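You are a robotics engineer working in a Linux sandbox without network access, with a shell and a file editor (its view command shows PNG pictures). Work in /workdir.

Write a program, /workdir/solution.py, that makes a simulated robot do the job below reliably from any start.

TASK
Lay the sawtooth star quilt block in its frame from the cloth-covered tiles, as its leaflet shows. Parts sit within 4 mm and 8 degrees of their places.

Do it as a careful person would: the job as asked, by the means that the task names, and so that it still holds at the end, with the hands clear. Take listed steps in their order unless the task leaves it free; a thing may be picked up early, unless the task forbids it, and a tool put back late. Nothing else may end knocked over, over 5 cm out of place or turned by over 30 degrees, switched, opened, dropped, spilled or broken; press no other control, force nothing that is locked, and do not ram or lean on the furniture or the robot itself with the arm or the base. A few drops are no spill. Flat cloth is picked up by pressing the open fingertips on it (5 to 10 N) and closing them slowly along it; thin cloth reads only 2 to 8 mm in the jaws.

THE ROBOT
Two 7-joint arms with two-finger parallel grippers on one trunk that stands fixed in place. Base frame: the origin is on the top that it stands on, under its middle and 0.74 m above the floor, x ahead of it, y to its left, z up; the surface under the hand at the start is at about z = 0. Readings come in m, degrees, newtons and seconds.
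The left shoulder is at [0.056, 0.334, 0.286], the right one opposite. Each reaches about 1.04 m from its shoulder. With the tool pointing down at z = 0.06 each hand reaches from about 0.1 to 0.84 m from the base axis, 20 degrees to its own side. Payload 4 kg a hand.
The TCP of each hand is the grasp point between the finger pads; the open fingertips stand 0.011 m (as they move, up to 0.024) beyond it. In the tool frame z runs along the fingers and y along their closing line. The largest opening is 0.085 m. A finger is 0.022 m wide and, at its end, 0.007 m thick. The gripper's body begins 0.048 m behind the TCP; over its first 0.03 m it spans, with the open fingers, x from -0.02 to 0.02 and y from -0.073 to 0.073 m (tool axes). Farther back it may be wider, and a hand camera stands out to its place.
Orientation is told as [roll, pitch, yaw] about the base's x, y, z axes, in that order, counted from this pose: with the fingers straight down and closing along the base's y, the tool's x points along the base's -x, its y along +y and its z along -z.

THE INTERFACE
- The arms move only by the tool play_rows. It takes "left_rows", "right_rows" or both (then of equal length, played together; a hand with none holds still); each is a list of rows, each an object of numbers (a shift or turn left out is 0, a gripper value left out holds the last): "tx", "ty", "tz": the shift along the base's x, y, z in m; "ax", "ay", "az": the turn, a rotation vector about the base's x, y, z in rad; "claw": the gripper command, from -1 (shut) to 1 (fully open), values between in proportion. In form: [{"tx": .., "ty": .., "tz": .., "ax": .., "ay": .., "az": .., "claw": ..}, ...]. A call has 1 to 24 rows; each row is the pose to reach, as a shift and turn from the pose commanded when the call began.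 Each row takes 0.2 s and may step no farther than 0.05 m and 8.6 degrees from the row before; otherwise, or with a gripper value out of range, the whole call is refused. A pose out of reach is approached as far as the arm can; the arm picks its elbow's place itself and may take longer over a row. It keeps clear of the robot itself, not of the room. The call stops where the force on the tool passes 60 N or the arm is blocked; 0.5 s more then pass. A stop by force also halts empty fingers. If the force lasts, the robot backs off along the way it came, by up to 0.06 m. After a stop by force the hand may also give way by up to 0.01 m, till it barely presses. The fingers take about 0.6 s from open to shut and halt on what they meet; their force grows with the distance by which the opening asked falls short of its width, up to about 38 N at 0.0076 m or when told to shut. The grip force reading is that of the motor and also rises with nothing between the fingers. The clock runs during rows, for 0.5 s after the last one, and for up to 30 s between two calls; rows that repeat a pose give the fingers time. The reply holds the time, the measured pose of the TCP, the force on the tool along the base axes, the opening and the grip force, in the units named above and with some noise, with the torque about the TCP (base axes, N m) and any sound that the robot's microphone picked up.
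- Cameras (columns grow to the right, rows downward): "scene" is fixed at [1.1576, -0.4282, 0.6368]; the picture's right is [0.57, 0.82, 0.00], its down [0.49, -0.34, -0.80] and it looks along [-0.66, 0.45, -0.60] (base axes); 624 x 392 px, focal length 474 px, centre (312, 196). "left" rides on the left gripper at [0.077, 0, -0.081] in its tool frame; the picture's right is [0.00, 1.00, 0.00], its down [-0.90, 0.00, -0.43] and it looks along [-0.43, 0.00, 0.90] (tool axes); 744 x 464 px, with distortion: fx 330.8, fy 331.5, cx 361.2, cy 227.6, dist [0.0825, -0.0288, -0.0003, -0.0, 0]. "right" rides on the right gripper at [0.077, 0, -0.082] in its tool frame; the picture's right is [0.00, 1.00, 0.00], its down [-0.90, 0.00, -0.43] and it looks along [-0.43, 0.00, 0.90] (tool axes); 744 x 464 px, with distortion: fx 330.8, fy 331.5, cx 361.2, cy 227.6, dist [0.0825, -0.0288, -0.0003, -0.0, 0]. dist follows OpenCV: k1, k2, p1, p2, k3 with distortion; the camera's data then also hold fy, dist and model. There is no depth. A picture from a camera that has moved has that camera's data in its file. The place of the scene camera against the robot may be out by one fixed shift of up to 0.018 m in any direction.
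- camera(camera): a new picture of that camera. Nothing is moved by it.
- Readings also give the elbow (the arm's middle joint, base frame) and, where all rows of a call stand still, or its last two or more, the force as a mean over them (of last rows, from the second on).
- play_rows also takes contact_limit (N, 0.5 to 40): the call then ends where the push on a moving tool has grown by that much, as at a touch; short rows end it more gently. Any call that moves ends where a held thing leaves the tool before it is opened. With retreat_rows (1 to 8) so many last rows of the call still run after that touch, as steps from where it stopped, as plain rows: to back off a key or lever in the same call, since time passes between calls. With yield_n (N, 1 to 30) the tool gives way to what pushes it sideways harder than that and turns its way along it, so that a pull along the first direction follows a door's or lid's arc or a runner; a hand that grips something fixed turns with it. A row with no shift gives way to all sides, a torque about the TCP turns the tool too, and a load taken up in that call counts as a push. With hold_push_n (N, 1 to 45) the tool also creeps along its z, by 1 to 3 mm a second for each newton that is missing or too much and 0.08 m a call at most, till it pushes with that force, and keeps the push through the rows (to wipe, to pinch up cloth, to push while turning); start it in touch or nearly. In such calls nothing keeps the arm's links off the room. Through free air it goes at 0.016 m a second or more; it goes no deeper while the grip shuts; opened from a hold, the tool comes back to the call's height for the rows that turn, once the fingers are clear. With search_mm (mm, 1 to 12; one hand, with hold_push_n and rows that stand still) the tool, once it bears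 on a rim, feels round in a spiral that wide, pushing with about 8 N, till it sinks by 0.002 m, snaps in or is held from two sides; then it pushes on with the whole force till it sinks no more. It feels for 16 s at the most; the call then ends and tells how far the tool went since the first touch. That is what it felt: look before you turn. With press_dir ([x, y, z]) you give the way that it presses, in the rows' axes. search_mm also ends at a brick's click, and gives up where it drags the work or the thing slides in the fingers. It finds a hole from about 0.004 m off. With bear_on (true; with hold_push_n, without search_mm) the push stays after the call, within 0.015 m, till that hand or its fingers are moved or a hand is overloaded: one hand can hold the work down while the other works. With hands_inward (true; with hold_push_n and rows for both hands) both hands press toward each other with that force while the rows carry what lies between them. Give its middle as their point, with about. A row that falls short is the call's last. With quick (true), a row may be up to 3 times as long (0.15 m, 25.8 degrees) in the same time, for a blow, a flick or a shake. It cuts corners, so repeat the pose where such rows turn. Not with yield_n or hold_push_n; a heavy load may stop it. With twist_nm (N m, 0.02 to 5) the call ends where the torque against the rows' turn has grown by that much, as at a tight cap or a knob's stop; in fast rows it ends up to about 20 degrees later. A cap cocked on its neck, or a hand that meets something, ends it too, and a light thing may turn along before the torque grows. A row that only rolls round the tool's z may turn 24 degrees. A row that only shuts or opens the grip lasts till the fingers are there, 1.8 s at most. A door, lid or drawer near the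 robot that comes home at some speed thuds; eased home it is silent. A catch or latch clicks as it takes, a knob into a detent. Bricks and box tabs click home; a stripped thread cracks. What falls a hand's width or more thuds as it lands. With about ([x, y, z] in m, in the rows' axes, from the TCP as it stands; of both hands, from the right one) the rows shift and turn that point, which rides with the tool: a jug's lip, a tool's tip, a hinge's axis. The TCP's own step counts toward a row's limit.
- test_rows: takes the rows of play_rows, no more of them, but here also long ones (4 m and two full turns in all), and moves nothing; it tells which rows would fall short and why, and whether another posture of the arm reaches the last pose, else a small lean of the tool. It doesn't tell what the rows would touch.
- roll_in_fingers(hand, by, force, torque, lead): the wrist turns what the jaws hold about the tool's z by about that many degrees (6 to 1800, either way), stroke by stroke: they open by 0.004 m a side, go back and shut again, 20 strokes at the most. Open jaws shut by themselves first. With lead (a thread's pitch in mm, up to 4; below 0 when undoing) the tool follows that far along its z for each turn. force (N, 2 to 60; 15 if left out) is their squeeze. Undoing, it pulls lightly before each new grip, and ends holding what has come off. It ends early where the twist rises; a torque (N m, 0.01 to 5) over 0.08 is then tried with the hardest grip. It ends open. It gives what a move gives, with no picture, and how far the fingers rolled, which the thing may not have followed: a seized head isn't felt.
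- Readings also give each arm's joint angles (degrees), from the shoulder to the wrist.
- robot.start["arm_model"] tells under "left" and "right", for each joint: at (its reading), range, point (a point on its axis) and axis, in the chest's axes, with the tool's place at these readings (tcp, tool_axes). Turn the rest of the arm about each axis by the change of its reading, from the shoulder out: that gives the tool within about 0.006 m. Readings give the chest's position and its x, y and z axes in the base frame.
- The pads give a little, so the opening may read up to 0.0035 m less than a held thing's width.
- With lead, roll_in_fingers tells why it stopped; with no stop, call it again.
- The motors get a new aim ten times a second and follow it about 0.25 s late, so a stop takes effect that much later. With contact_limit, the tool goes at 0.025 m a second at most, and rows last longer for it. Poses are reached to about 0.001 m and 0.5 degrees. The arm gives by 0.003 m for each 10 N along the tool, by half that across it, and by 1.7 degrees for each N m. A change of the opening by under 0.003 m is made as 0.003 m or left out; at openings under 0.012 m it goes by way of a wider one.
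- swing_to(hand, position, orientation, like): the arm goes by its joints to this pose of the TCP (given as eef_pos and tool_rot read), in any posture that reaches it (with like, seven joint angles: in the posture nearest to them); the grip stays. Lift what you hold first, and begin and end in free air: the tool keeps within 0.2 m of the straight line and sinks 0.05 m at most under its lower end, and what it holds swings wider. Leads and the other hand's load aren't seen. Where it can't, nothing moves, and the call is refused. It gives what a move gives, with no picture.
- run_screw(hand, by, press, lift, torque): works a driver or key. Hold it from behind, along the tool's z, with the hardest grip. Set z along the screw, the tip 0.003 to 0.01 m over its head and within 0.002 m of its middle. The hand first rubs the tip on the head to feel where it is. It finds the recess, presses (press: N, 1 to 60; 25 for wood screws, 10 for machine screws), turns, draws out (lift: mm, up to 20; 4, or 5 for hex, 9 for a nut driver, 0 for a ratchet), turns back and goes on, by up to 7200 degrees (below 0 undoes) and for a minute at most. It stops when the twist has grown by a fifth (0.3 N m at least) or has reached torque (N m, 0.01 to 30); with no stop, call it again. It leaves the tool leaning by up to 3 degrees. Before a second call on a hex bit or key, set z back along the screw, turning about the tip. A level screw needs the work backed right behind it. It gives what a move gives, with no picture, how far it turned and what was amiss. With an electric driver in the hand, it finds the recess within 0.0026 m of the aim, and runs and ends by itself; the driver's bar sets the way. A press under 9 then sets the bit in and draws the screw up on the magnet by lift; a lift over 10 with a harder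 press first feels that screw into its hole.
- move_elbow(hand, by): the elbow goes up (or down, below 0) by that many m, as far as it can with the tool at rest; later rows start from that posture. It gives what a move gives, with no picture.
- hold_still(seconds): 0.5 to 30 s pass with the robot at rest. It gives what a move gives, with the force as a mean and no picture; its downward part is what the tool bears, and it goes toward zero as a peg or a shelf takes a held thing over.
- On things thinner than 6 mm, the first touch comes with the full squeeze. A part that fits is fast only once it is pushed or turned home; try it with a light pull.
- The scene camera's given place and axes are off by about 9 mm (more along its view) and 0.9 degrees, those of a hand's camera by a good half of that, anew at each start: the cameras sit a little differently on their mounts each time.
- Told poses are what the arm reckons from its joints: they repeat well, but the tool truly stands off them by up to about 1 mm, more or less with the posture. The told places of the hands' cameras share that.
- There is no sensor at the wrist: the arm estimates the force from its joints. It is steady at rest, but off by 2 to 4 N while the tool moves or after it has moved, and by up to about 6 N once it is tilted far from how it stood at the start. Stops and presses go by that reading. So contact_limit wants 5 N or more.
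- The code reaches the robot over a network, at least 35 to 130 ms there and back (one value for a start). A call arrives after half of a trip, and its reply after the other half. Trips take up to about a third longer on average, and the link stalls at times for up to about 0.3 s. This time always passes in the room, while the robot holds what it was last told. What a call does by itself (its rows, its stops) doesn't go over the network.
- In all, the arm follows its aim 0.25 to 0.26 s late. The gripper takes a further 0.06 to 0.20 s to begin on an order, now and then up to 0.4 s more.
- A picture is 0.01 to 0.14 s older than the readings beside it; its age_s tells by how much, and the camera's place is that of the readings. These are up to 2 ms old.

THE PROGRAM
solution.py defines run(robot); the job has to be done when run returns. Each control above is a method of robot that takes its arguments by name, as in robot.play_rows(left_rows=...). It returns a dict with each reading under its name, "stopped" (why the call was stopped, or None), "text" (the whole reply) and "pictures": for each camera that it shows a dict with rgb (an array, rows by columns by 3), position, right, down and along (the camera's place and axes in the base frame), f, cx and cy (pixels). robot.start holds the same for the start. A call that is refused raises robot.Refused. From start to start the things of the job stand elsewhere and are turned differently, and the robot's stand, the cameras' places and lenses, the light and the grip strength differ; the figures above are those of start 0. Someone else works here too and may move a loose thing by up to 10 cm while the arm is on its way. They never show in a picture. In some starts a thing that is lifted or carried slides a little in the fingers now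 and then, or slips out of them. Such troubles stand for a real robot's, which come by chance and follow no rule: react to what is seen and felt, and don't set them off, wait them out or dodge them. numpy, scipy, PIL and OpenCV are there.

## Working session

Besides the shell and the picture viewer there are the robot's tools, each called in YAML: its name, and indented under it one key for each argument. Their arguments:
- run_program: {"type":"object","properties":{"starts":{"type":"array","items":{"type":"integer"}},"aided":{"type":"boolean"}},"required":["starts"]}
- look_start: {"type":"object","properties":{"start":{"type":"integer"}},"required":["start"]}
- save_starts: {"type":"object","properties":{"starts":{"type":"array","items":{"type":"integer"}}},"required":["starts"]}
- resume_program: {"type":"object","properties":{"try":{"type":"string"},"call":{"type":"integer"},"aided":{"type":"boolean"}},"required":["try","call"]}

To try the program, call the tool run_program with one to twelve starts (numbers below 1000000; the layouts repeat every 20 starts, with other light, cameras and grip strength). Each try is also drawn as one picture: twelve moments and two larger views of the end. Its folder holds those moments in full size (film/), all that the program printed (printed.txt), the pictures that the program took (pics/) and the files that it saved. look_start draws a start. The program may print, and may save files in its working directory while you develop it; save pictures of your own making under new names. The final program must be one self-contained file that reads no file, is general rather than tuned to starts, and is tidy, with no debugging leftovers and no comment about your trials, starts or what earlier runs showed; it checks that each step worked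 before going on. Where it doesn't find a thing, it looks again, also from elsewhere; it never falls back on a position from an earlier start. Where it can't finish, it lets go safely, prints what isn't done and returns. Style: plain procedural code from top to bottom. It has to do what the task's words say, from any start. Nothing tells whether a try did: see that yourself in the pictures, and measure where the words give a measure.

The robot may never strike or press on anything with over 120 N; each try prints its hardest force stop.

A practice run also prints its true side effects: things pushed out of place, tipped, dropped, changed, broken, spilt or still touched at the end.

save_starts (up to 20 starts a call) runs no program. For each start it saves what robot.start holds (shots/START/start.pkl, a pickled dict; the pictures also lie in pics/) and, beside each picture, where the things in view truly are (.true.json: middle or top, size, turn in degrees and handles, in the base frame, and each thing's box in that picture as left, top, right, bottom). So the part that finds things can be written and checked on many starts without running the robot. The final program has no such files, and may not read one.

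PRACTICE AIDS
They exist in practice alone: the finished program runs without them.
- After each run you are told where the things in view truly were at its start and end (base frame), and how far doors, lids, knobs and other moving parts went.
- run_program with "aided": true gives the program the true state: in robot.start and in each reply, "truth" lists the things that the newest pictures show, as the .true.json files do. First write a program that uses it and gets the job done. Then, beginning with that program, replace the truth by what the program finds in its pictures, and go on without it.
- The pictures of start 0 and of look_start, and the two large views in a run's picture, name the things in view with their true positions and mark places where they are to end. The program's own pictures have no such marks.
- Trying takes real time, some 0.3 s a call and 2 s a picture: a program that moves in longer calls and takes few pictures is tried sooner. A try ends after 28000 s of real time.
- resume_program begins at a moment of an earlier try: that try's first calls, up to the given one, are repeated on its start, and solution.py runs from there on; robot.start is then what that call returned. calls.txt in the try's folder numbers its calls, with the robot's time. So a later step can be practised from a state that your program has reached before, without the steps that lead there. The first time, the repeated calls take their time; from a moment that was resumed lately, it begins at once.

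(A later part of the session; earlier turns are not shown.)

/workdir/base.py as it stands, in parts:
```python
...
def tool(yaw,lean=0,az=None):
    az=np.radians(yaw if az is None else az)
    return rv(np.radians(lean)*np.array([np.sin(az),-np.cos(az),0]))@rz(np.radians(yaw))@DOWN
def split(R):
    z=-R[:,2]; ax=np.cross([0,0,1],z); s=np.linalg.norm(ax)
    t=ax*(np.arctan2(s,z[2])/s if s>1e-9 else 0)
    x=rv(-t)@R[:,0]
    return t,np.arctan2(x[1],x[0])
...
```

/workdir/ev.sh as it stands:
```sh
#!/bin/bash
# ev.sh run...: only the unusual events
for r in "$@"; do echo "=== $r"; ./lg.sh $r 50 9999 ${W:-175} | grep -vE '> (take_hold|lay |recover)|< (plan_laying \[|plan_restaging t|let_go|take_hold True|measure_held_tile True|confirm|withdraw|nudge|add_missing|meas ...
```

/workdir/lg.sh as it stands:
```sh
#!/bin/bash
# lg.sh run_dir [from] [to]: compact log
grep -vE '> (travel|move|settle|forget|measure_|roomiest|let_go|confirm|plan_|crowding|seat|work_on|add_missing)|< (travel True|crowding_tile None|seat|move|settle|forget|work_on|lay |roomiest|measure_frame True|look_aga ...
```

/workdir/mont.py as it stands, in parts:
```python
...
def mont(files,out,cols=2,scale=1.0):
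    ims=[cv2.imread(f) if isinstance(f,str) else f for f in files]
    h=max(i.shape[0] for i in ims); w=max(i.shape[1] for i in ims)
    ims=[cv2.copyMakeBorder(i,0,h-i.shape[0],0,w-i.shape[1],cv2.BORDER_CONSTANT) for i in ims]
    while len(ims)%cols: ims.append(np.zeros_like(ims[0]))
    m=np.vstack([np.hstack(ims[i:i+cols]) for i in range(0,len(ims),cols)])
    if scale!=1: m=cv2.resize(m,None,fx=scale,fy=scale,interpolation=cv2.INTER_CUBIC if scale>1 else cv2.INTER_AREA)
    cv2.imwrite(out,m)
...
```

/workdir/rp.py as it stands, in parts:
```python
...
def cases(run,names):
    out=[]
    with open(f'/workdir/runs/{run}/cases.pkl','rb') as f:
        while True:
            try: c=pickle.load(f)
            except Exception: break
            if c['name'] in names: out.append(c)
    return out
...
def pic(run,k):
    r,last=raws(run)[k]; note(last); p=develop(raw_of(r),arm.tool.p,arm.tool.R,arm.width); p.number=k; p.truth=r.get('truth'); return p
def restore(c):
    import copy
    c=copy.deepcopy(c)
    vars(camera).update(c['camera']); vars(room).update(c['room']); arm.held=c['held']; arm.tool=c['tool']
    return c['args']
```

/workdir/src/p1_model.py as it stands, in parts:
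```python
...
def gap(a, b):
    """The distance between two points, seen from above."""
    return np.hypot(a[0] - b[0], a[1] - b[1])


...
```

run_program:
  starts: [0,10,11,12,14,18]
  aided: true

```text
start 0: the program ran to its end; ended at 572 s after 384 calls; force stops 0; side effects: none; picture: runs/009_start0/film.png
truly, at the start (base frame, m): block frame middle [0.54, 0.035, 0.016], turned 0.0 degrees; large square tile middle [0.715, 0.09, 0.021], turned 6.0 degrees; small square tile middle [0.265, 0.119, 0.021], turned 36.0 degrees; large triangle tile middle [0.715, -0.012, 0.021], turned -6.0 degrees; small triangle tile middle [0.081, 0.178, 0.017], turned 177.0 degrees; small triangle tile middle [0.226, -0.135, 0.013], turned 27.0 degrees; small square tile middle [0.179, 0.187, 0.018], turned -22.0 degrees; large triangle tile middle [0.861, -0.043, 0.021], turned -126.0 degrees; small triangle tile middle [0.261, 0.042, 0.021], turned 7.0 degrees; small triangle tile middle [0.472, -0.093, 0.021], turned -12.0 degrees; small square tile middle [0.326, 0.131, 0.021], turned -11.0 degrees; large triangle tile middle [0.882, 0.059, 0.021], turned 161.0 degrees; small triangle tile middle [0.329, 0.042, 0.021], turned 14.0 degrees; small triangle tile middle [0.379, -0.112, 0.019], turned 146.0 degrees; small square tile middle [0.409, 0.136, 0.021], turned 148.0 degrees; large triangle tile middle [0.85, 0.126, 0.021], turned -3.0 degrees
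truly, at the end (base frame, m): block frame middle [0.54, 0.036, 0.016], turned 0.0 degrees; large square tile middle [0.541, 0.036, 0.028], turned 90.0 degrees; small square tile middle [0.482, -0.022, 0.028], turned 0.0 degrees; large triangle tile middle [0.54, -0.022, 0.028], turned -1.0 degrees; small triangle tile middle [0.483, 0.056, 0.028], turned 180.0 degrees; small triangle tile middle [0.559, -0.022, 0.028], turned 179.0 degrees; small square tile middle [0.598, 0.093, 0.028], turned -90.0 degrees; large triangle tile middle [0.54, 0.094, 0.028], turned 180.0 degrees; small triangle tile middle [0.598, 0.056, 0.028], turned -90.0 degrees; small triangle tile middle [0.52, 0.094, 0.028], turned 0.0 degrees; small square tile middle [0.598, -0.022, 0.028], turned -90.0 degrees; large triangle tile middle [0.482, 0.036, 0.028], turned -90.0 degrees; small triangle tile middle [0.56, 0.094, 0.028], turned 90.0 degrees; small triangle tile middle [0.52, -0.022, 0.028], turned -90.0 degrees; small square tile middle [0.482, 0.094, 0.028], turned 180.0 degrees; large triangle tile middle [0.598, 0.036, 0.028], turned 90.0 degrees

start 10: the program ran to its end; ended at 455 s after 324 calls; force stops 0; side effects: none; picture: runs/009_start10/film.png
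truly, at the start (base frame, m): block frame middle [0.54, 0.035, 0.016], turned 0.0 degrees; large square tile middle [0.704, 0.085, 0.021], turned -88.0 degrees; small square tile middle [0.105, -0.006, 0.02], turned 26.0 degrees; large triangle tile middle [0.715, -0.012, 0.021], turned -6.0 degrees; small triangle tile middle [0.115, 0.071, 0.021], turned -131.0 degrees; small triangle tile middle [0.149, -0.129, 0.013], turned -99.0 degrees; small square tile middle [0.134, 0.141, 0.021], turned 115.0 degrees; large triangle tile middle [0.901, -0.101, 0.021], turned -72.0 degrees; small triangle tile middle [0.206, 0.167, 0.021], turned 146.0 degrees; small triangle tile middle [0.334, -0.106, 0.013], turned 45.0 degrees; small square tile middle [0.323, 0.11, 0.021], turned 6.0 degrees; large triangle tile middle [0.82, 0.007, 0.021], turned 28.0 degrees; small triangle tile middle [0.329, 0.042, 0.021], turned 14.0 degrees; small triangle tile middle [0.205, -0.132, 0.012], turned -154.0 degrees; small square tile middle [0.617, 0.174, 0.021], turned -14.0 degrees; large triangle tile middle [0.938, 0.055, 0.021], turned -76.0 degrees
truly, at the end (base frame, m): block frame middle [0.54, 0.035, 0.016], turned 0.0 degrees; large square tile middle [0.54, 0.035, 0.028], turned 0.0 degrees; small square tile middle [0.598, -0.023, 0.028], turned -90.0 degrees; large triangle tile middle [0.54, -0.023, 0.028], turned 0.0 degrees; small triangle tile middle [0.482, 0.055, 0.028], turned 180.0 degrees; small triangle tile middle [0.521, -0.023, 0.028], turned -90.0 degrees; small square tile middle [0.483, -0.022, 0.028], turned 90.0 degrees; large triangle tile middle [0.598, 0.036, 0.028], turned 90.0 degrees; small triangle tile middle [0.56, -0.023, 0.028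], turned -180.0 degrees; small triangle tile middle [0.482, 0.015, 0.028], turned 90.0 degrees; small square tile middle [0.482, 0.093, 0.028], turned 0.0 degrees; large triangle tile middle [0.54, 0.093, 0.028], turned 180.0 degrees; small triangle tile middle [0.598, 0.014, 0.028], turned 0.0 degrees; small triangle tile middle [0.598, 0.055, 0.028], turned -89.0 degrees; small square tile middle [0.598, 0.093, 0.028], turned 0.0 degrees; large triangle tile middle [0.482, 0.036, 0.028], turned -90.0 degrees

start 11: the program ran to its end; ended at 457 s after 307 calls; force stops 0; side effects: none; picture: runs/009_start11/film.png
truly, at the start (base frame, m): block frame middle [0.49, 0.035, 0.016], turned 0.0 degrees; large square tile middle [0.665, 0.089, 0.021], turned 6.0 degrees; small square tile middle [0.045, 0.083, 0.018], turned -147.0 degrees; large triangle tile middle [0.88, 0.059, 0.021], turned 69.0 degrees; small triangle tile middle [0.138, -0.018, 0.021], turned -174.0 degrees; small triangle tile middle [0.261, -0.048, 0.021], turned 178.0 degrees; small square tile middle [0.1, 0.154, 0.021], turned -99.0 degrees; large triangle tile middle [0.807, -0.07, 0.021], turned 66.0 degrees; small triangle tile middle [0.165, 0.11, 0.021], turned 125.0 degrees; small triangle tile middle [0.373, -0.211, 0.013], turned -76.0 degrees; small square tile middle [0.334, 0.105, 0.021], turned -99.0 degrees; large triangle tile middle [0.79, 0.033, 0.021], turned 2.0 degrees; small triangle tile middle [0.363, 0.032, 0.021], turned -93.0 degrees; small triangle tile middle [0.126, -0.117, 0.021], turned 122.0 degrees; small square tile middle [0.269, 0.047, 0.021], turned -24.0 degrees; large triangle tile middle [0.855, 0.147, 0.021], turned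 -17.0 degrees
truly, at the end (base frame, m): block frame middle [0.49, 0.035, 0.016], turned 0.0 degrees; large square tile middle [0.49, 0.036, 0.028], turned -91.0 degrees; small square tile middle [0.548, 0.092, 0.028], turned -90.0 degrees; large triangle tile middle [0.49, -0.023, 0.028], turned 0.0 degrees; small triangle tile middle [0.471, 0.093, 0.028], turned -1.0 degrees; small triangle tile middle [0.51, -0.024, 0.028], turned 180.0 degrees; small square tile middle [0.548, -0.023, 0.028], turned -90.0 degrees; large triangle tile middle [0.49, 0.092, 0.028], turned 179.0 degrees; small triangle tile middle [0.432, 0.016, 0.028], turned 90.0 degrees; small triangle tile middle [0.47, -0.024, 0.028], turned -90.0 degrees; small square tile middle [0.432, 0.093, 0.028], turned -90.0 degrees; large triangle tile middle [0.547, 0.034, 0.028], turned 90.0 degrees; small triangle tile middle [0.548, 0.054, 0.028], turned -90.0 degrees; small triangle tile middle [0.548, 0.014, 0.028], turned 0.0 degrees; small square tile middle [0.432, -0.023, 0.028], turned 0.0 degrees; large triangle tile middle [0.432, 0.035, 0.028], turned -90.0 degrees

start 12: the program ran to its end; ended at 583 s after 399 calls; force stops 0; side effects: none; picture: runs/009_start12/film.png
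truly, at the start (base frame, m): block frame middle [0.551, 0.034, 0.016], turned 0.0 degrees; large square tile middle [0.744, 0.127, 0.021], turned -68.0 degrees; small square tile middle [0.14, 0.158, 0.021], turned 127.0 degrees; large triangle tile middle [0.742, -0.01, 0.021], turned -77.0 degrees; small triangle tile middle [0.306, 0.021, 0.021], turned 63.0 degrees; small triangle tile middle [0.371, -0.056, 0.021], turned 171.0 degrees; small square tile middle [0.293, 0.102, 0.021], turned -4.0 degrees; large triangle tile middle [0.807, -0.142, 0.015], turned 114.0 degrees; small triangle tile middle [0.12, 0.078, 0.022], turned -49.0 degrees; small triangle tile middle [0.123, -0.021, 0.021], turned 70.0 degrees; small square tile middle [0.501, 0.17, 0.021], turned -87.0 degrees; large triangle tile middle [0.826, -0.002, 0.021], turned -162.0 degrees; small triangle tile middle [0.348, 0.096, 0.021], turned 106.0 degrees; small triangle tile middle [0.292, -0.136, 0.0], turned 175.0 degrees; small square tile middle [0.336, 0.167, 0.021], turned 176.0 degrees; large triangle tile middle [0.854, 0.187, 0.019], turned 92.0 degrees
truly, at the end (base frame, m): block frame middle [0.551, 0.035, 0.016], turned 0.0 degrees; large square tile middle [0.55, 0.036, 0.028], turned 0.0 degrees; small square tile middle [0.609, 0.093, 0.028], turned 0.0 degrees; large triangle tile middle [0.552, -0.023, 0.028], turned 0.0 degrees; small triangle tile middle [0.532, 0.093, 0.028], turned 0.0 degrees; small triangle tile middle [0.572, -0.023, 0.028], turned 180.0 degrees; small square tile middle [0.493, -0.023, 0.028], turned 0.0 degrees; large triangle tile middle [0.609, 0.035, 0.028], turned 90.0 degrees; small triangle tile middle [0.531, -0.023, 0.028],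 turned -91.0 degrees; small triangle tile middle [0.609, 0.054, 0.028], turned -90.0 degrees; small square tile middle [0.494, 0.093, 0.028], turned -90.0 degrees; large triangle tile middle [0.494, 0.035, 0.028], turned -90.0 degrees; small triangle tile middle [0.494, 0.016, 0.028], turned 90.0 degrees; small triangle tile middle [0.571, 0.093, 0.028], turned 90.0 degrees; small square tile middle [0.609, -0.023, 0.028], turned 90.0 degrees; large triangle tile middle [0.551, 0.093, 0.028], turned 180.0 degrees
Setback: the tile slipped out of the fingers
Setback: the fingers did not shut on the tile as they should

start 14: the program ran to its end; ended at 449 s after 314 calls; force stops 0; side effects: none; picture: runs/009_start14/film.png
truly, at the start (base frame, m): block frame middle [0.501, 0.076, 0.016], turned -79.0 degrees; large square tile middle [0.681, 0.086, 0.021], turned 10.0 degrees; small square tile middle [0.07, 0.159, 0.021], turned -69.0 degrees; large triangle tile middle [0.665, -0.012, 0.021], turned -6.0 degrees; small triangle tile middle [0.075, 0.043, 0.021], turned 173.0 degrees; small triangle tile middle [0.233, -0.254, 0.013], turned -148.0 degrees; small square tile middle [0.14, 0.137, 0.021], turned -93.0 degrees; large triangle tile middle [0.825, -0.125, 0.016], turned 116.0 degrees; small triangle tile middle [0.196, 0.199, 0.013], turned 103.0 degrees; small triangle tile middle [0.362, -0.186, 0.013], turned -146.0 degrees; small square tile middle [0.338, 0.173, 0.021], turned -96.0 degrees; large triangle tile middle [0.877, 0.11, 0.021], turned -52.0 degrees; small triangle tile middle [0.279, 0.042, 0.021], turned 14.0 degrees; small triangle tile middle [0.123, -0.033, 0.021], turned 21.0 degrees; small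 square tile middle [0.268, 0.112, 0.021], turned 14.0 degrees; large triangle tile middle [0.795, 0.087, 0.021], turned 68.0 degrees
truly, at the end (base frame, m): block frame middle [0.501, 0.077, 0.016], turned -79.0 degrees; large square tile middle [0.501, 0.077, 0.028], turned 101.0 degrees; small square tile middle [0.547, 0.144, 0.028], turned -169.0 degrees; large triangle tile middle [0.512, 0.02, 0.028], turned 11.0 degrees; small triangle tile middle [0.441, 0.085, 0.028], turned -169.0 degrees; small triangle tile middle [0.51, 0.136, 0.028], turned 102.0 degrees; small square tile middle [0.569, 0.031, 0.028], turned 11.0 degrees; large triangle tile middle [0.558, 0.088, 0.028], turned 101.0 degrees; small triangle tile middle [0.448, 0.046, 0.028], turned 101.0 degrees; small triangle tile middle [0.493, 0.016, 0.028], turned -79.0 degrees; small square tile middle [0.434, 0.123, 0.028], turned -79.0 degrees; large triangle tile middle [0.444, 0.066, 0.028], turned -79.0 degrees; small triangle tile middle [0.562, 0.067, 0.028], turned 11.0 degrees; small triangle tile middle [0.555, 0.107, 0.028], turned -79.0 degrees; small square tile middle [0.455, 0.01, 0.028], turned 11.0 degrees; large triangle tile middle [0.49, 0.133, 0.028], turned -169.0 degrees

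start 18: the program ran to its end; ended at 565 s after 376 calls; force stops 0; side effects: none; picture: runs/009_start18/film.png
truly, at the start (base frame, m): block frame middle [0.533, 0.032, 0.016], turned -1.0 degrees; large square tile middle [0.721, 0.106, 0.021], turned 120.0 degrees; small square tile middle [0.12, 0.156, 0.021], turned -28.0 degrees; large triangle tile middle [0.796, -0.019, 0.021], turned -136.0 degrees; small triangle tile middle [0.223, 0.17, 0.021], turned -100.0 degrees; small triangle tile middle [0.115, -0.047, 0.021], turned -99.0 degrees; small square tile middle [0.171, -0.019, 0.021], turned -171.0 degrees; large triangle tile middle [0.862, -0.115, 0.021], turned -96.0 degrees; small triangle tile middle [0.254, 0.045, 0.021], turned 6.0 degrees; small triangle tile middle [0.283, -0.074, 0.021], turned 132.0 degrees; small square tile middle [0.325, 0.149, 0.021], turned 117.0 degrees; large triangle tile middle [0.854, 0.178, 0.018], turned 68.0 degrees; small triangle tile middle [0.434, 0.194, 0.019], turned -169.0 degrees; small triangle tile middle [0.41, -0.179, 0.013], turned 55.0 degrees; small square tile middle [0.387, 0.11, 0.021], turned 14.0 degrees; large triangle tile middle [0.887, 0.049, 0.021], turned 93.0 degrees
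truly, at the end (base frame, m): block frame middle [0.533, 0.032, 0.016], turned -1.0 degrees; large square tile middle [0.533, 0.032, 0.028], turned 179.0 degrees; small square tile middle [0.592, 0.088, 0.028], turned 179.0 degrees; large triangle tile middle [0.534, 0.09, 0.028], turned 179.0 degrees; small triangle tile middle [0.551, -0.027, 0.028], turned 179.0 degrees; small triangle tile middle [0.591, 0.05, 0.028], turned -91.0 degrees; small square tile middle [0.474, -0.024, 0.028], turned 180.0 degrees; large triangle tile middle [0.475, 0.033, 0.028], turned -91.0 degrees; small triangle tile middle [0.514, 0.091, 0.028], turned -1.0 degrees; small triangle tile middle [0.591, 0.01, 0.028], turned -2.0 degrees; small square tile middle [0.589, -0.027, 0.028], turned 89.0 degrees; large triangle tile middle [0.532, -0.026, 0.028], turned -1.0 degrees; small triangle tile middle [0.475, 0.053, 0.028], turned 179.0 degrees; small triangle tile middle [0.474, 0.013, 0.028], turned 89.0 degrees; small square tile middle [0.476, 0.091, 0.028], turned -1.0 degrees; large triangle tile middle [0.59, 0.031, 0.028], turned 89.0 degrees
Setback: the fingers did not shut on the tile as they should
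```

View /workdir/runs/009_start12/film.png

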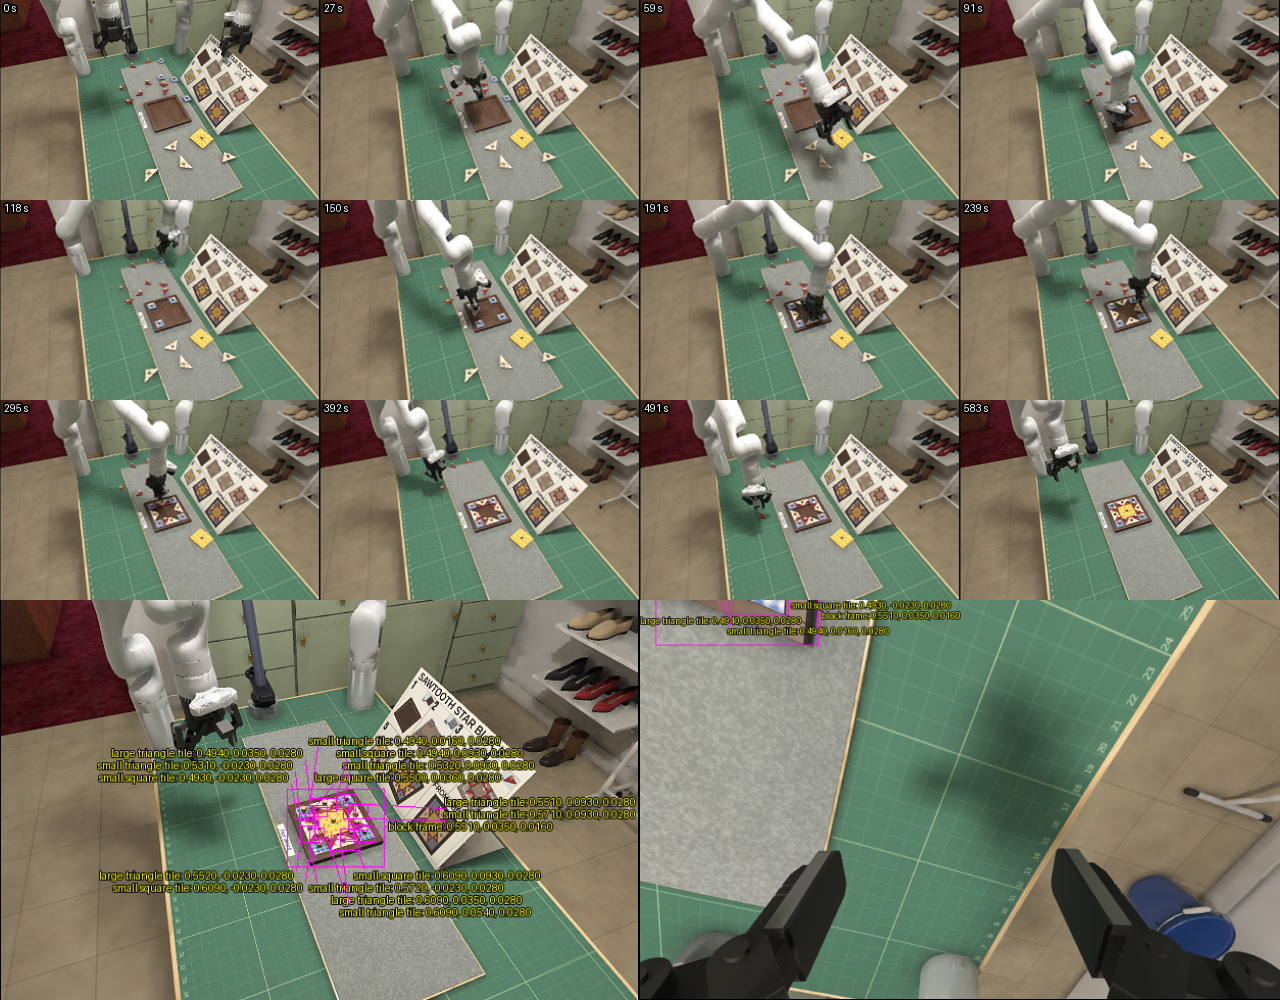

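```bash
cd /workdir; W=150 ./ev.sh 009_start{0,10,11,12,14,18}
```

```text
=== 009_start0
[ 260.5 n 175 pic 42] > inspect red(576.8,186.4,11.1 yaw167.8 tilt86.3 q0.67)
[ 274.7 n 185 pic 45] < plan_laying None 
[ 290.1 n 191 pic 46] > set_down
[ 299.7 n 198 pic 48] > inspect red(486.6,-177.9,11.3 yaw136.7 tilt90.4 q0.75)
[ 336.2 n 221 pic 54] < plan_laying None 
[ 349.0 n 227 pic 55] > set_down
[ 442.0 n 291 pic 69] > inspect red(221.1,-145.0,0.0 yaw27.1 tilt0.0 q0.65)
[ 474.3 n 315 pic 75] > inspect red(96.8,168.8,15.4 yaw-2.3 tilt106.7 q0.78)
[ 484.3 n 324 pic 78] < plan_laying None 
[ 484.3 n 325 pic 78] test_rows: right hand would fall short: row 2, 3, 4, 5, 6 (row 2: the arm would meet the robot's body; short by 0.011 m and 5.0 
[ 484.3 n 326 pic 78] test_rows: right hand would fall short: row 2, 3, 4, 5, 6, 7 (row 2: the arm would meet the other arm; short by 0.01 m and 6.0 d
[ 484.3 n 327 pic 78] test_rows: right hand would fall short: row 6, 7, 8, 9, 10 (row 6: the arm would meet the other arm; short by 0.024 m and 0.0 de
[ 484.3 n 328 pic 78] test_rows: right hand would fall short: row 2, 3, 4, 5, 6, 7 (row 2: the arm would meet the other arm; short by 0.003 m and 1.0 
[ 484.3 n 329 pic 78] test_rows: right hand would fall short: row 8, 9, 10, 11 (row 8: the arm would meet the robot's body; short by 0.024 m and 3.0 d
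[ 484.3 n 330 pic 78] test_rows: right hand would fall short: row 19, 20, 21 (row 19: the arm would meet the robot's body; short by 0.032 m and 6.0 de
[ 484.3 n 331 pic 78] test_rows: right hand would fall short: row 15, 16, 17 (row 15: the arm would meet the robot's body; short by 0.036 m and 3.0 de
[ 484.3 n 332 pic 78] test_rows: right hand would fall short: row 3, 4, 5, 6, 7, 8 (row 3: the arm would meet the other arm; short by 0.013 m and 7.0 
[ 484.3 n 333 pic 78] test_rows: right hand would fall short: row 7, 8, 9, 10, 11 (row 7: the arm would meet the other arm; short by 0.024 m and 0.0 d
[ 484.3 n 334 pic 78] test_rows: right hand would fall short: row 8, 9, 10, 11, 12 (row 8: the arm would meet the other arm; short by 0.026 m and 3.0 
[ 484.3 n 334 pic 78] < travel False tool(91.4,157.0,120.7 yaw100 lean10)
[ 484.3 n 334 pic 78] < take_hold False red(94.6,170.1,13.4 yaw-3.6 tilt106.7 q0.76) 
[ 484.3 n 334 pic 78] < plan_laying None 
[ 503.7 n 340 pic 79] > set_down
=== 009_start10
[ 174.7 n 133 pic 33] < plan_laying None 
[ 188.0 n 140 pic 34] > set_down
[ 220.0 n 162 pic 39] < plan_laying None 
[ 230.1 n 168 pic 40] > set_down
=== 009_start11
[ 156.3 n 103 pic 27] > inspect cream(789.9,29.7,8.0 yaw1.5 tilt0.0 q0.70)
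=== 009_start12
[ 195.4 n 145 pic 36] < plan_laying None 
[ 206.6 n 151 pic 37] > set_down
[ 334.3 n 242 pic 57] > inspect red(292.2,-123.9,10.4 yaw-140.8 tilt89.1 q0.94)
[ 343.6 n 251 pic 60] < plan_laying None 
[ 357.3 n 257 pic 61] stop: stopped in row 3 (right hand): the held thing left the tool; the commanded pose is now the measured one F [1.8, 0.7, -0.3]
[ 360.8 n 259 pic 61] > look_again [0.2899, -0.1464, 0.0231]
[ 367.1 n 265 pic 63] > inspect red(291.9,-118.3,14.4 yaw-141.1 tilt104.9 q0.81)
[ 378.1 n 274 pic 66] < plan_laying None 
[ 399.6 n 280 pic 67] stop: None F [0.7, -3.5, 13.1] at [0.2907, -0.1478, 0.0332]
[ 401.3 n 280 pic 67] ! take_hold Setback: the fingers did not shut on the tile as they should
[ 405.1 n 282 pic 67] > look_again [0.2894, -0.1409, 0.0092]
[ 410.4 n 288 pic 69] > inspect red(291.1,-112.1,18.8 yaw-113.3 tilt114.6 q0.72)
[ 421.7 n 297 pic 72] < plan_laying None 
[ 439.6 n 304 pic 73] > set_down
[ 449.0 n 311 pic 75] > inspect red(491.5,-179.2,21.7 yaw-91.9 tilt91.5 q0.91)
[ 457.8 n 320 pic 78] < plan_laying None 
[ 473.1 n 326 pic 79] > set_down
=== 009_start14
[ 277.6 n 189 pic 45] > inspect red(272.3,34.2,8.0 yaw14.9 tilt0.0 q0.63)
[ 324.5 n 226 pic 54] > inspect red(204.3,193.6,0.0 yaw102.7 tilt0.0 q0.57)
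=== 009_start18
[ 165.0 n 118 pic 30] < plan_laying None 
[ 175.8 n 124 pic 31] > set_down
[ 288.5 n 202 pic 48] > inspect red(443.5,183.8,10.4 yaw-169.0 tilt83.9 q0.83)
[ 301.5 n 212 pic 51] < plan_laying None 
[ 325.9 n 219 pic 52] > set_down
[ 336.1 n 226 pic 54] > look_again [0.4894, -0.1818, 0.0146]
[ 341.7 n 232 pic 56] > inspect red(483.8,-179.5,11.0 yaw159.2 tilt88.9 q0.84)
[ 353.1 n 241 pic 59] < plan_laying None 
[ 372.9 n 248 pic 60] > set_down
[ 411.8 n 274 pic 66] ! take_hold Setback: the fingers did not shut on the tile as they should
[ 414.6 n 276 pic 66] > look_again [0.2939, -0.0748, 0.0191]
```

```bash
cd /workdir; awk '{t=$2+0; if (t>=343 && t<=482) print}' runs/009_start12/log.txt | grep -vE '> (travel|move|measure_|let_go|confirm|plan_|crowding|work_on|add_missing|forget)|< (travel True|crowding|forget|work_on|add_missing)' | sed 's/  */ /g' | cut -c1-230; cat > t35.py <<'E'
import sys
exec(open('rp.py').read())
run=sys.argv[1]; restore(cases(run,['work_on'])[0]); ims=[]
for k in map(int,sys.argv[2].split(',')):
    p=pic(run,k); im=p.rgb[...,::-1].copy()
    T=[t for t in p.truth or [] if t['name']=='small triangle tile' and gap(t['centre'],p.tool.p)<0.12]
    print(k,[(t['centre'],t['tilt'],t['yaw']) for t in T])
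    im=cv2.resize(im[100:420,200:520],None,fx=1.4,fy=1.4); cv2.putText(im,str(k),(5,20),0,0.7,(255,255,0),2); ims.append(im)
mont(ims,'v/a.png',4)
E
python t35.py 009_start12 61,62,67,68,73,74,75,79
```

```text
[ 343.6 n 251 pic 60] < inspect None cpu3.7
[ 343.6 n 251 pic 60] < plan_laying None cpu0.0
[ 343.6 n 251 pic 60] < plan_restaging tool(-18.4,-10.6,28.5 yaw-150 lean75) cpu1.6
[ 343.6 n 251 pic 60] > take_hold red(292.7,-123.5,11.1 yaw-141.2 tilt89.4 q0.81) tool(-18.4,-10.6,28.5 yaw-150 lean75)
[ 355.5 n 255 pic 61] < move None tool(295.7,-151.9,32.3 yaw83 lean20) F[-1.5, -1.6, 0.8] cpu0.0
[ 357.3 n 256 pic 61] < take_hold True red(293.0,-124.1,11.2 yaw-140.5 tilt88.2 q0.66) held p[21.9, -0.0, 28.0] r[27.5, -102.1, -20.9] world red(293.0,-124.1,11.2 yaw-140.5 tilt88.2) w12.4 cpu0.2
[ 357.3 n 257 pic 61] stop: stopped in row 3 (right hand): the held thing left the tool; the commanded pose is now the measured one F [1.8, 0.7, -0.3] at [0.2958, -0.1526, 0.0466]
[ 358.1 n 257 pic 61] ! move Setback: the tile slipped out of the fingers
[ 358.1 n 257 pic 61] ! work_on Setback: the tile slipped out of the fingers
[ 358.1 n 257 pic 61] > recover
[ 360.8 n 259 pic 61] < move None tool(307.6,-164.9,93.7 yaw83 lean20) F[1.1, -1.0, -2.1] cpu0.0
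[ 360.8 n 259 pic 61] > look_again [0.2899, -0.1464, 0.0231]
[ 367.1 n 265 pic 63] < look_again None cpu3.1
[ 367.1 n 265 pic 63] < recover None cpu3.1
[ 367.1 n 265 pic 63] > inspect red(291.9,-118.3,14.4 yaw-141.1 tilt104.9 q0.81)
[ 378.1 n 274 pic 66] < inspect None cpu8.4
[ 378.1 n 274 pic 66] < plan_laying None cpu0.0
[ 378.1 n 274 pic 66] < plan_restaging tool(-16.9,-14.2,22.5 yaw40 lean90) cpu1.1
[ 378.1 n 274 pic 66] > take_hold red(291.3,-118.4,13.5 yaw-140.2 tilt104.8 q0.67) tool(-16.9,-14.2,22.5 yaw40 lean90)
[ 399.6 n 279 pic 67] < move None tool(289.8,-146.9,28.6 yaw-96 lean16) F[-0.1, -1.3, -1.0] cpu0.0
[ 399.6 n 280 pic 67] stop: None F [0.7, -3.5, 13.1] at [0.2907, -0.1478, 0.0332]
[ 401.3 n 280 pic 67] ! take_hold Setback: the fingers did not shut on the tile as they should
[ 401.3 n 280 pic 67] ! work_on Setback: the fingers did not shut on the tile as they should
[ 401.3 n 280 pic 67] > recover
[ 405.1 n 282 pic 67] < move None tool(293.1,-161.6,81.2 yaw-96 lean16) F[-0.8, -1.2, -1.6] cpu0.0
[ 405.1 n 282 pic 67] > look_again [0.2894, -0.1409, 0.0092]
[ 410.4 n 288 pic 69] < look_again None cpu3.2
[ 410.4 n 288 pic 69] < recover None cpu3.2
[ 410.4 n 288 pic 69] > inspect red(291.1,-112.1,18.8 yaw-113.3 tilt114.6 q0.72)
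[ 421.7 n 297 pic 72] < inspect None cpu3.5
[ 421.7 n 297 pic 72] < plan_laying None cpu0.0
[ 421.7 n 297 pic 72] < plan_restaging tool(-7.3,-23.9,4.0 yaw110 lean90) cpu1.1
[ 421.7 n 297 pic 72] > take_hold red(292.9,-111.0,14.1 yaw-142.9 tilt106.2 q0.71) tool(-7.3,-23.9,4.0 yaw110 lean90)
[ 436.3 n 302 pic 73] < move None tool(280.4,-120.0,34.0 yaw-4 lean31) F[1.5, -1.4, -1.4] cpu0.0
[ 438.0 n 303 pic 73] < take_hold True red(294.1,-111.5,14.2 yaw-143.8 tilt108.5 q0.75) held p[20.2, -4.4, 14.9] r[-58.6, -83.5, -84.0] world red(294.1,-111.5,14.2 yaw-143.8 tilt108.5) w9.2 cpu0.2
[ 439.6 n 304 pic 73] < move None tool(280.8,-120.1,89.5 yaw-5 lean31) F[-0.5, 3.8, -1.1] cpu0.0
[ 439.6 n 304 pic 73] > set_down
[ 442.3 n 307 pic 74] < measure_held_tile True held p[20.7, -4.4, 14.8] r[-56.9, -84.1, -82.5] world red(490.9,-179.6,76.9 yaw-91.9 tilt90.1) w9.2 cpu0.0
[ 442.3 n 308 pic 74] stop: stopped in row 13 (right hand): the force on the tool changed by as much as was asked; the commanded pose now lies on the row's line, as far along as the tool got F [-0.4, -1.6, -0.7] at [0.4727, -0.190
[ 445.7 n 308 pic 74] < move None tool(472.7,-190.9,36.6 yaw20 lean0) F[-0.4, -1.6, -0.7] cpu0.0
[ 449.0 n 310 pic 74] < move None tool(472.6,-190.8,87.2 yaw20 lean0) F[0.6, -3.3, -2.7] cpu0.0
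[ 449.0 n 310 pic 74] < let_go red(490.7,-179.7,21.7 yaw-92.0 tilt90.2) cpu0.0
[ 449.0 n 311 pic 75] < confirm None red(491.5,-179.2,21.7 yaw-91.9 tilt91.5 q0.91) cpu0.0
[ 449.0 n 311 pic 75] < set_down None cpu0.5
[ 449.0 n 311 pic 75] > inspect red(491.5,-179.2,21.7 yaw-91.9 tilt91.5 q0.91)
[ 457.8 n 320 pic 78] < inspect None cpu4.2
[ 457.8 n 320 pic 78] < plan_laying None cpu0.0
[ 457.8 n 320 pic 78] < plan_restaging tool(-14.4,-12.1,33.3 yaw-140 lean60) cpu1.6
[ 457.8 n 320 pic 78] > take_hold red(488.4,-180.5,11.1 yaw-117.4 tilt88.7 q0.77) tool(-14.4,-12.1,33.3 yaw-140 lean60)
[ 469.9 n 324 pic 79] < move None tool(500.6,-211.4,29.9 yaw107 lean30) F[0.9, -1.3, -2.4] cpu0.0
[ 471.5 n 325 pic 79] < take_hold True red(488.5,-180.5,11.1 yaw-117.0 tilt89.2 q0.63) held p[19.7, -0.3, 32.7] r[41.7, -114.4, -23.8] world red(488.5,-180.5,11.1 yaw-117.0 tilt89.2) w12.9 cpu0.2
[ 473.1 n 326 pic 79] < move None tool(499.8,-211.4,85.7 yaw107 lean30) F[0.8, -1.7, -1.9] cpu0.0
[ 473.1 n 326 pic 79] > set_down
[ 479.9 n 330 pic 80] < measure_held_tile True held p[24.1, -0.3, 23.9] r[48.3, -111.4, -29.4] world red(491.3,-189.3,62.3 yaw52.9 tilt16.0) w12.9 cpu0.2
[ 479.9 n 331 pic 80] stop: stopped in row 13 (right hand): the force on the tool changed by as much as was asked; the commanded pose now lies on the row's line, as far along as the tool got F [-1.4, 0.1, -1.1] at [0.4915, -0.1888
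61 [([0.292, -0.136, 0.0], 90, 175.0)]
62 [([0.29, -0.127, -0.001], 106, 159.0)]
67 [([0.29, -0.127, -0.001], 106, 159.0)]
68 [([0.292, -0.12, -0.001], 106, 158.0)]
73 [([0.292, -0.12, -0.001], 106, 158.0)]
74 [([0.499, -0.191, 0.066], 89, -157.0)]
75 [([0.492, -0.192, 0.0], 90, -162.0)]
79 [([0.492, -0.192, 0.0], 90, -162.0)]
```

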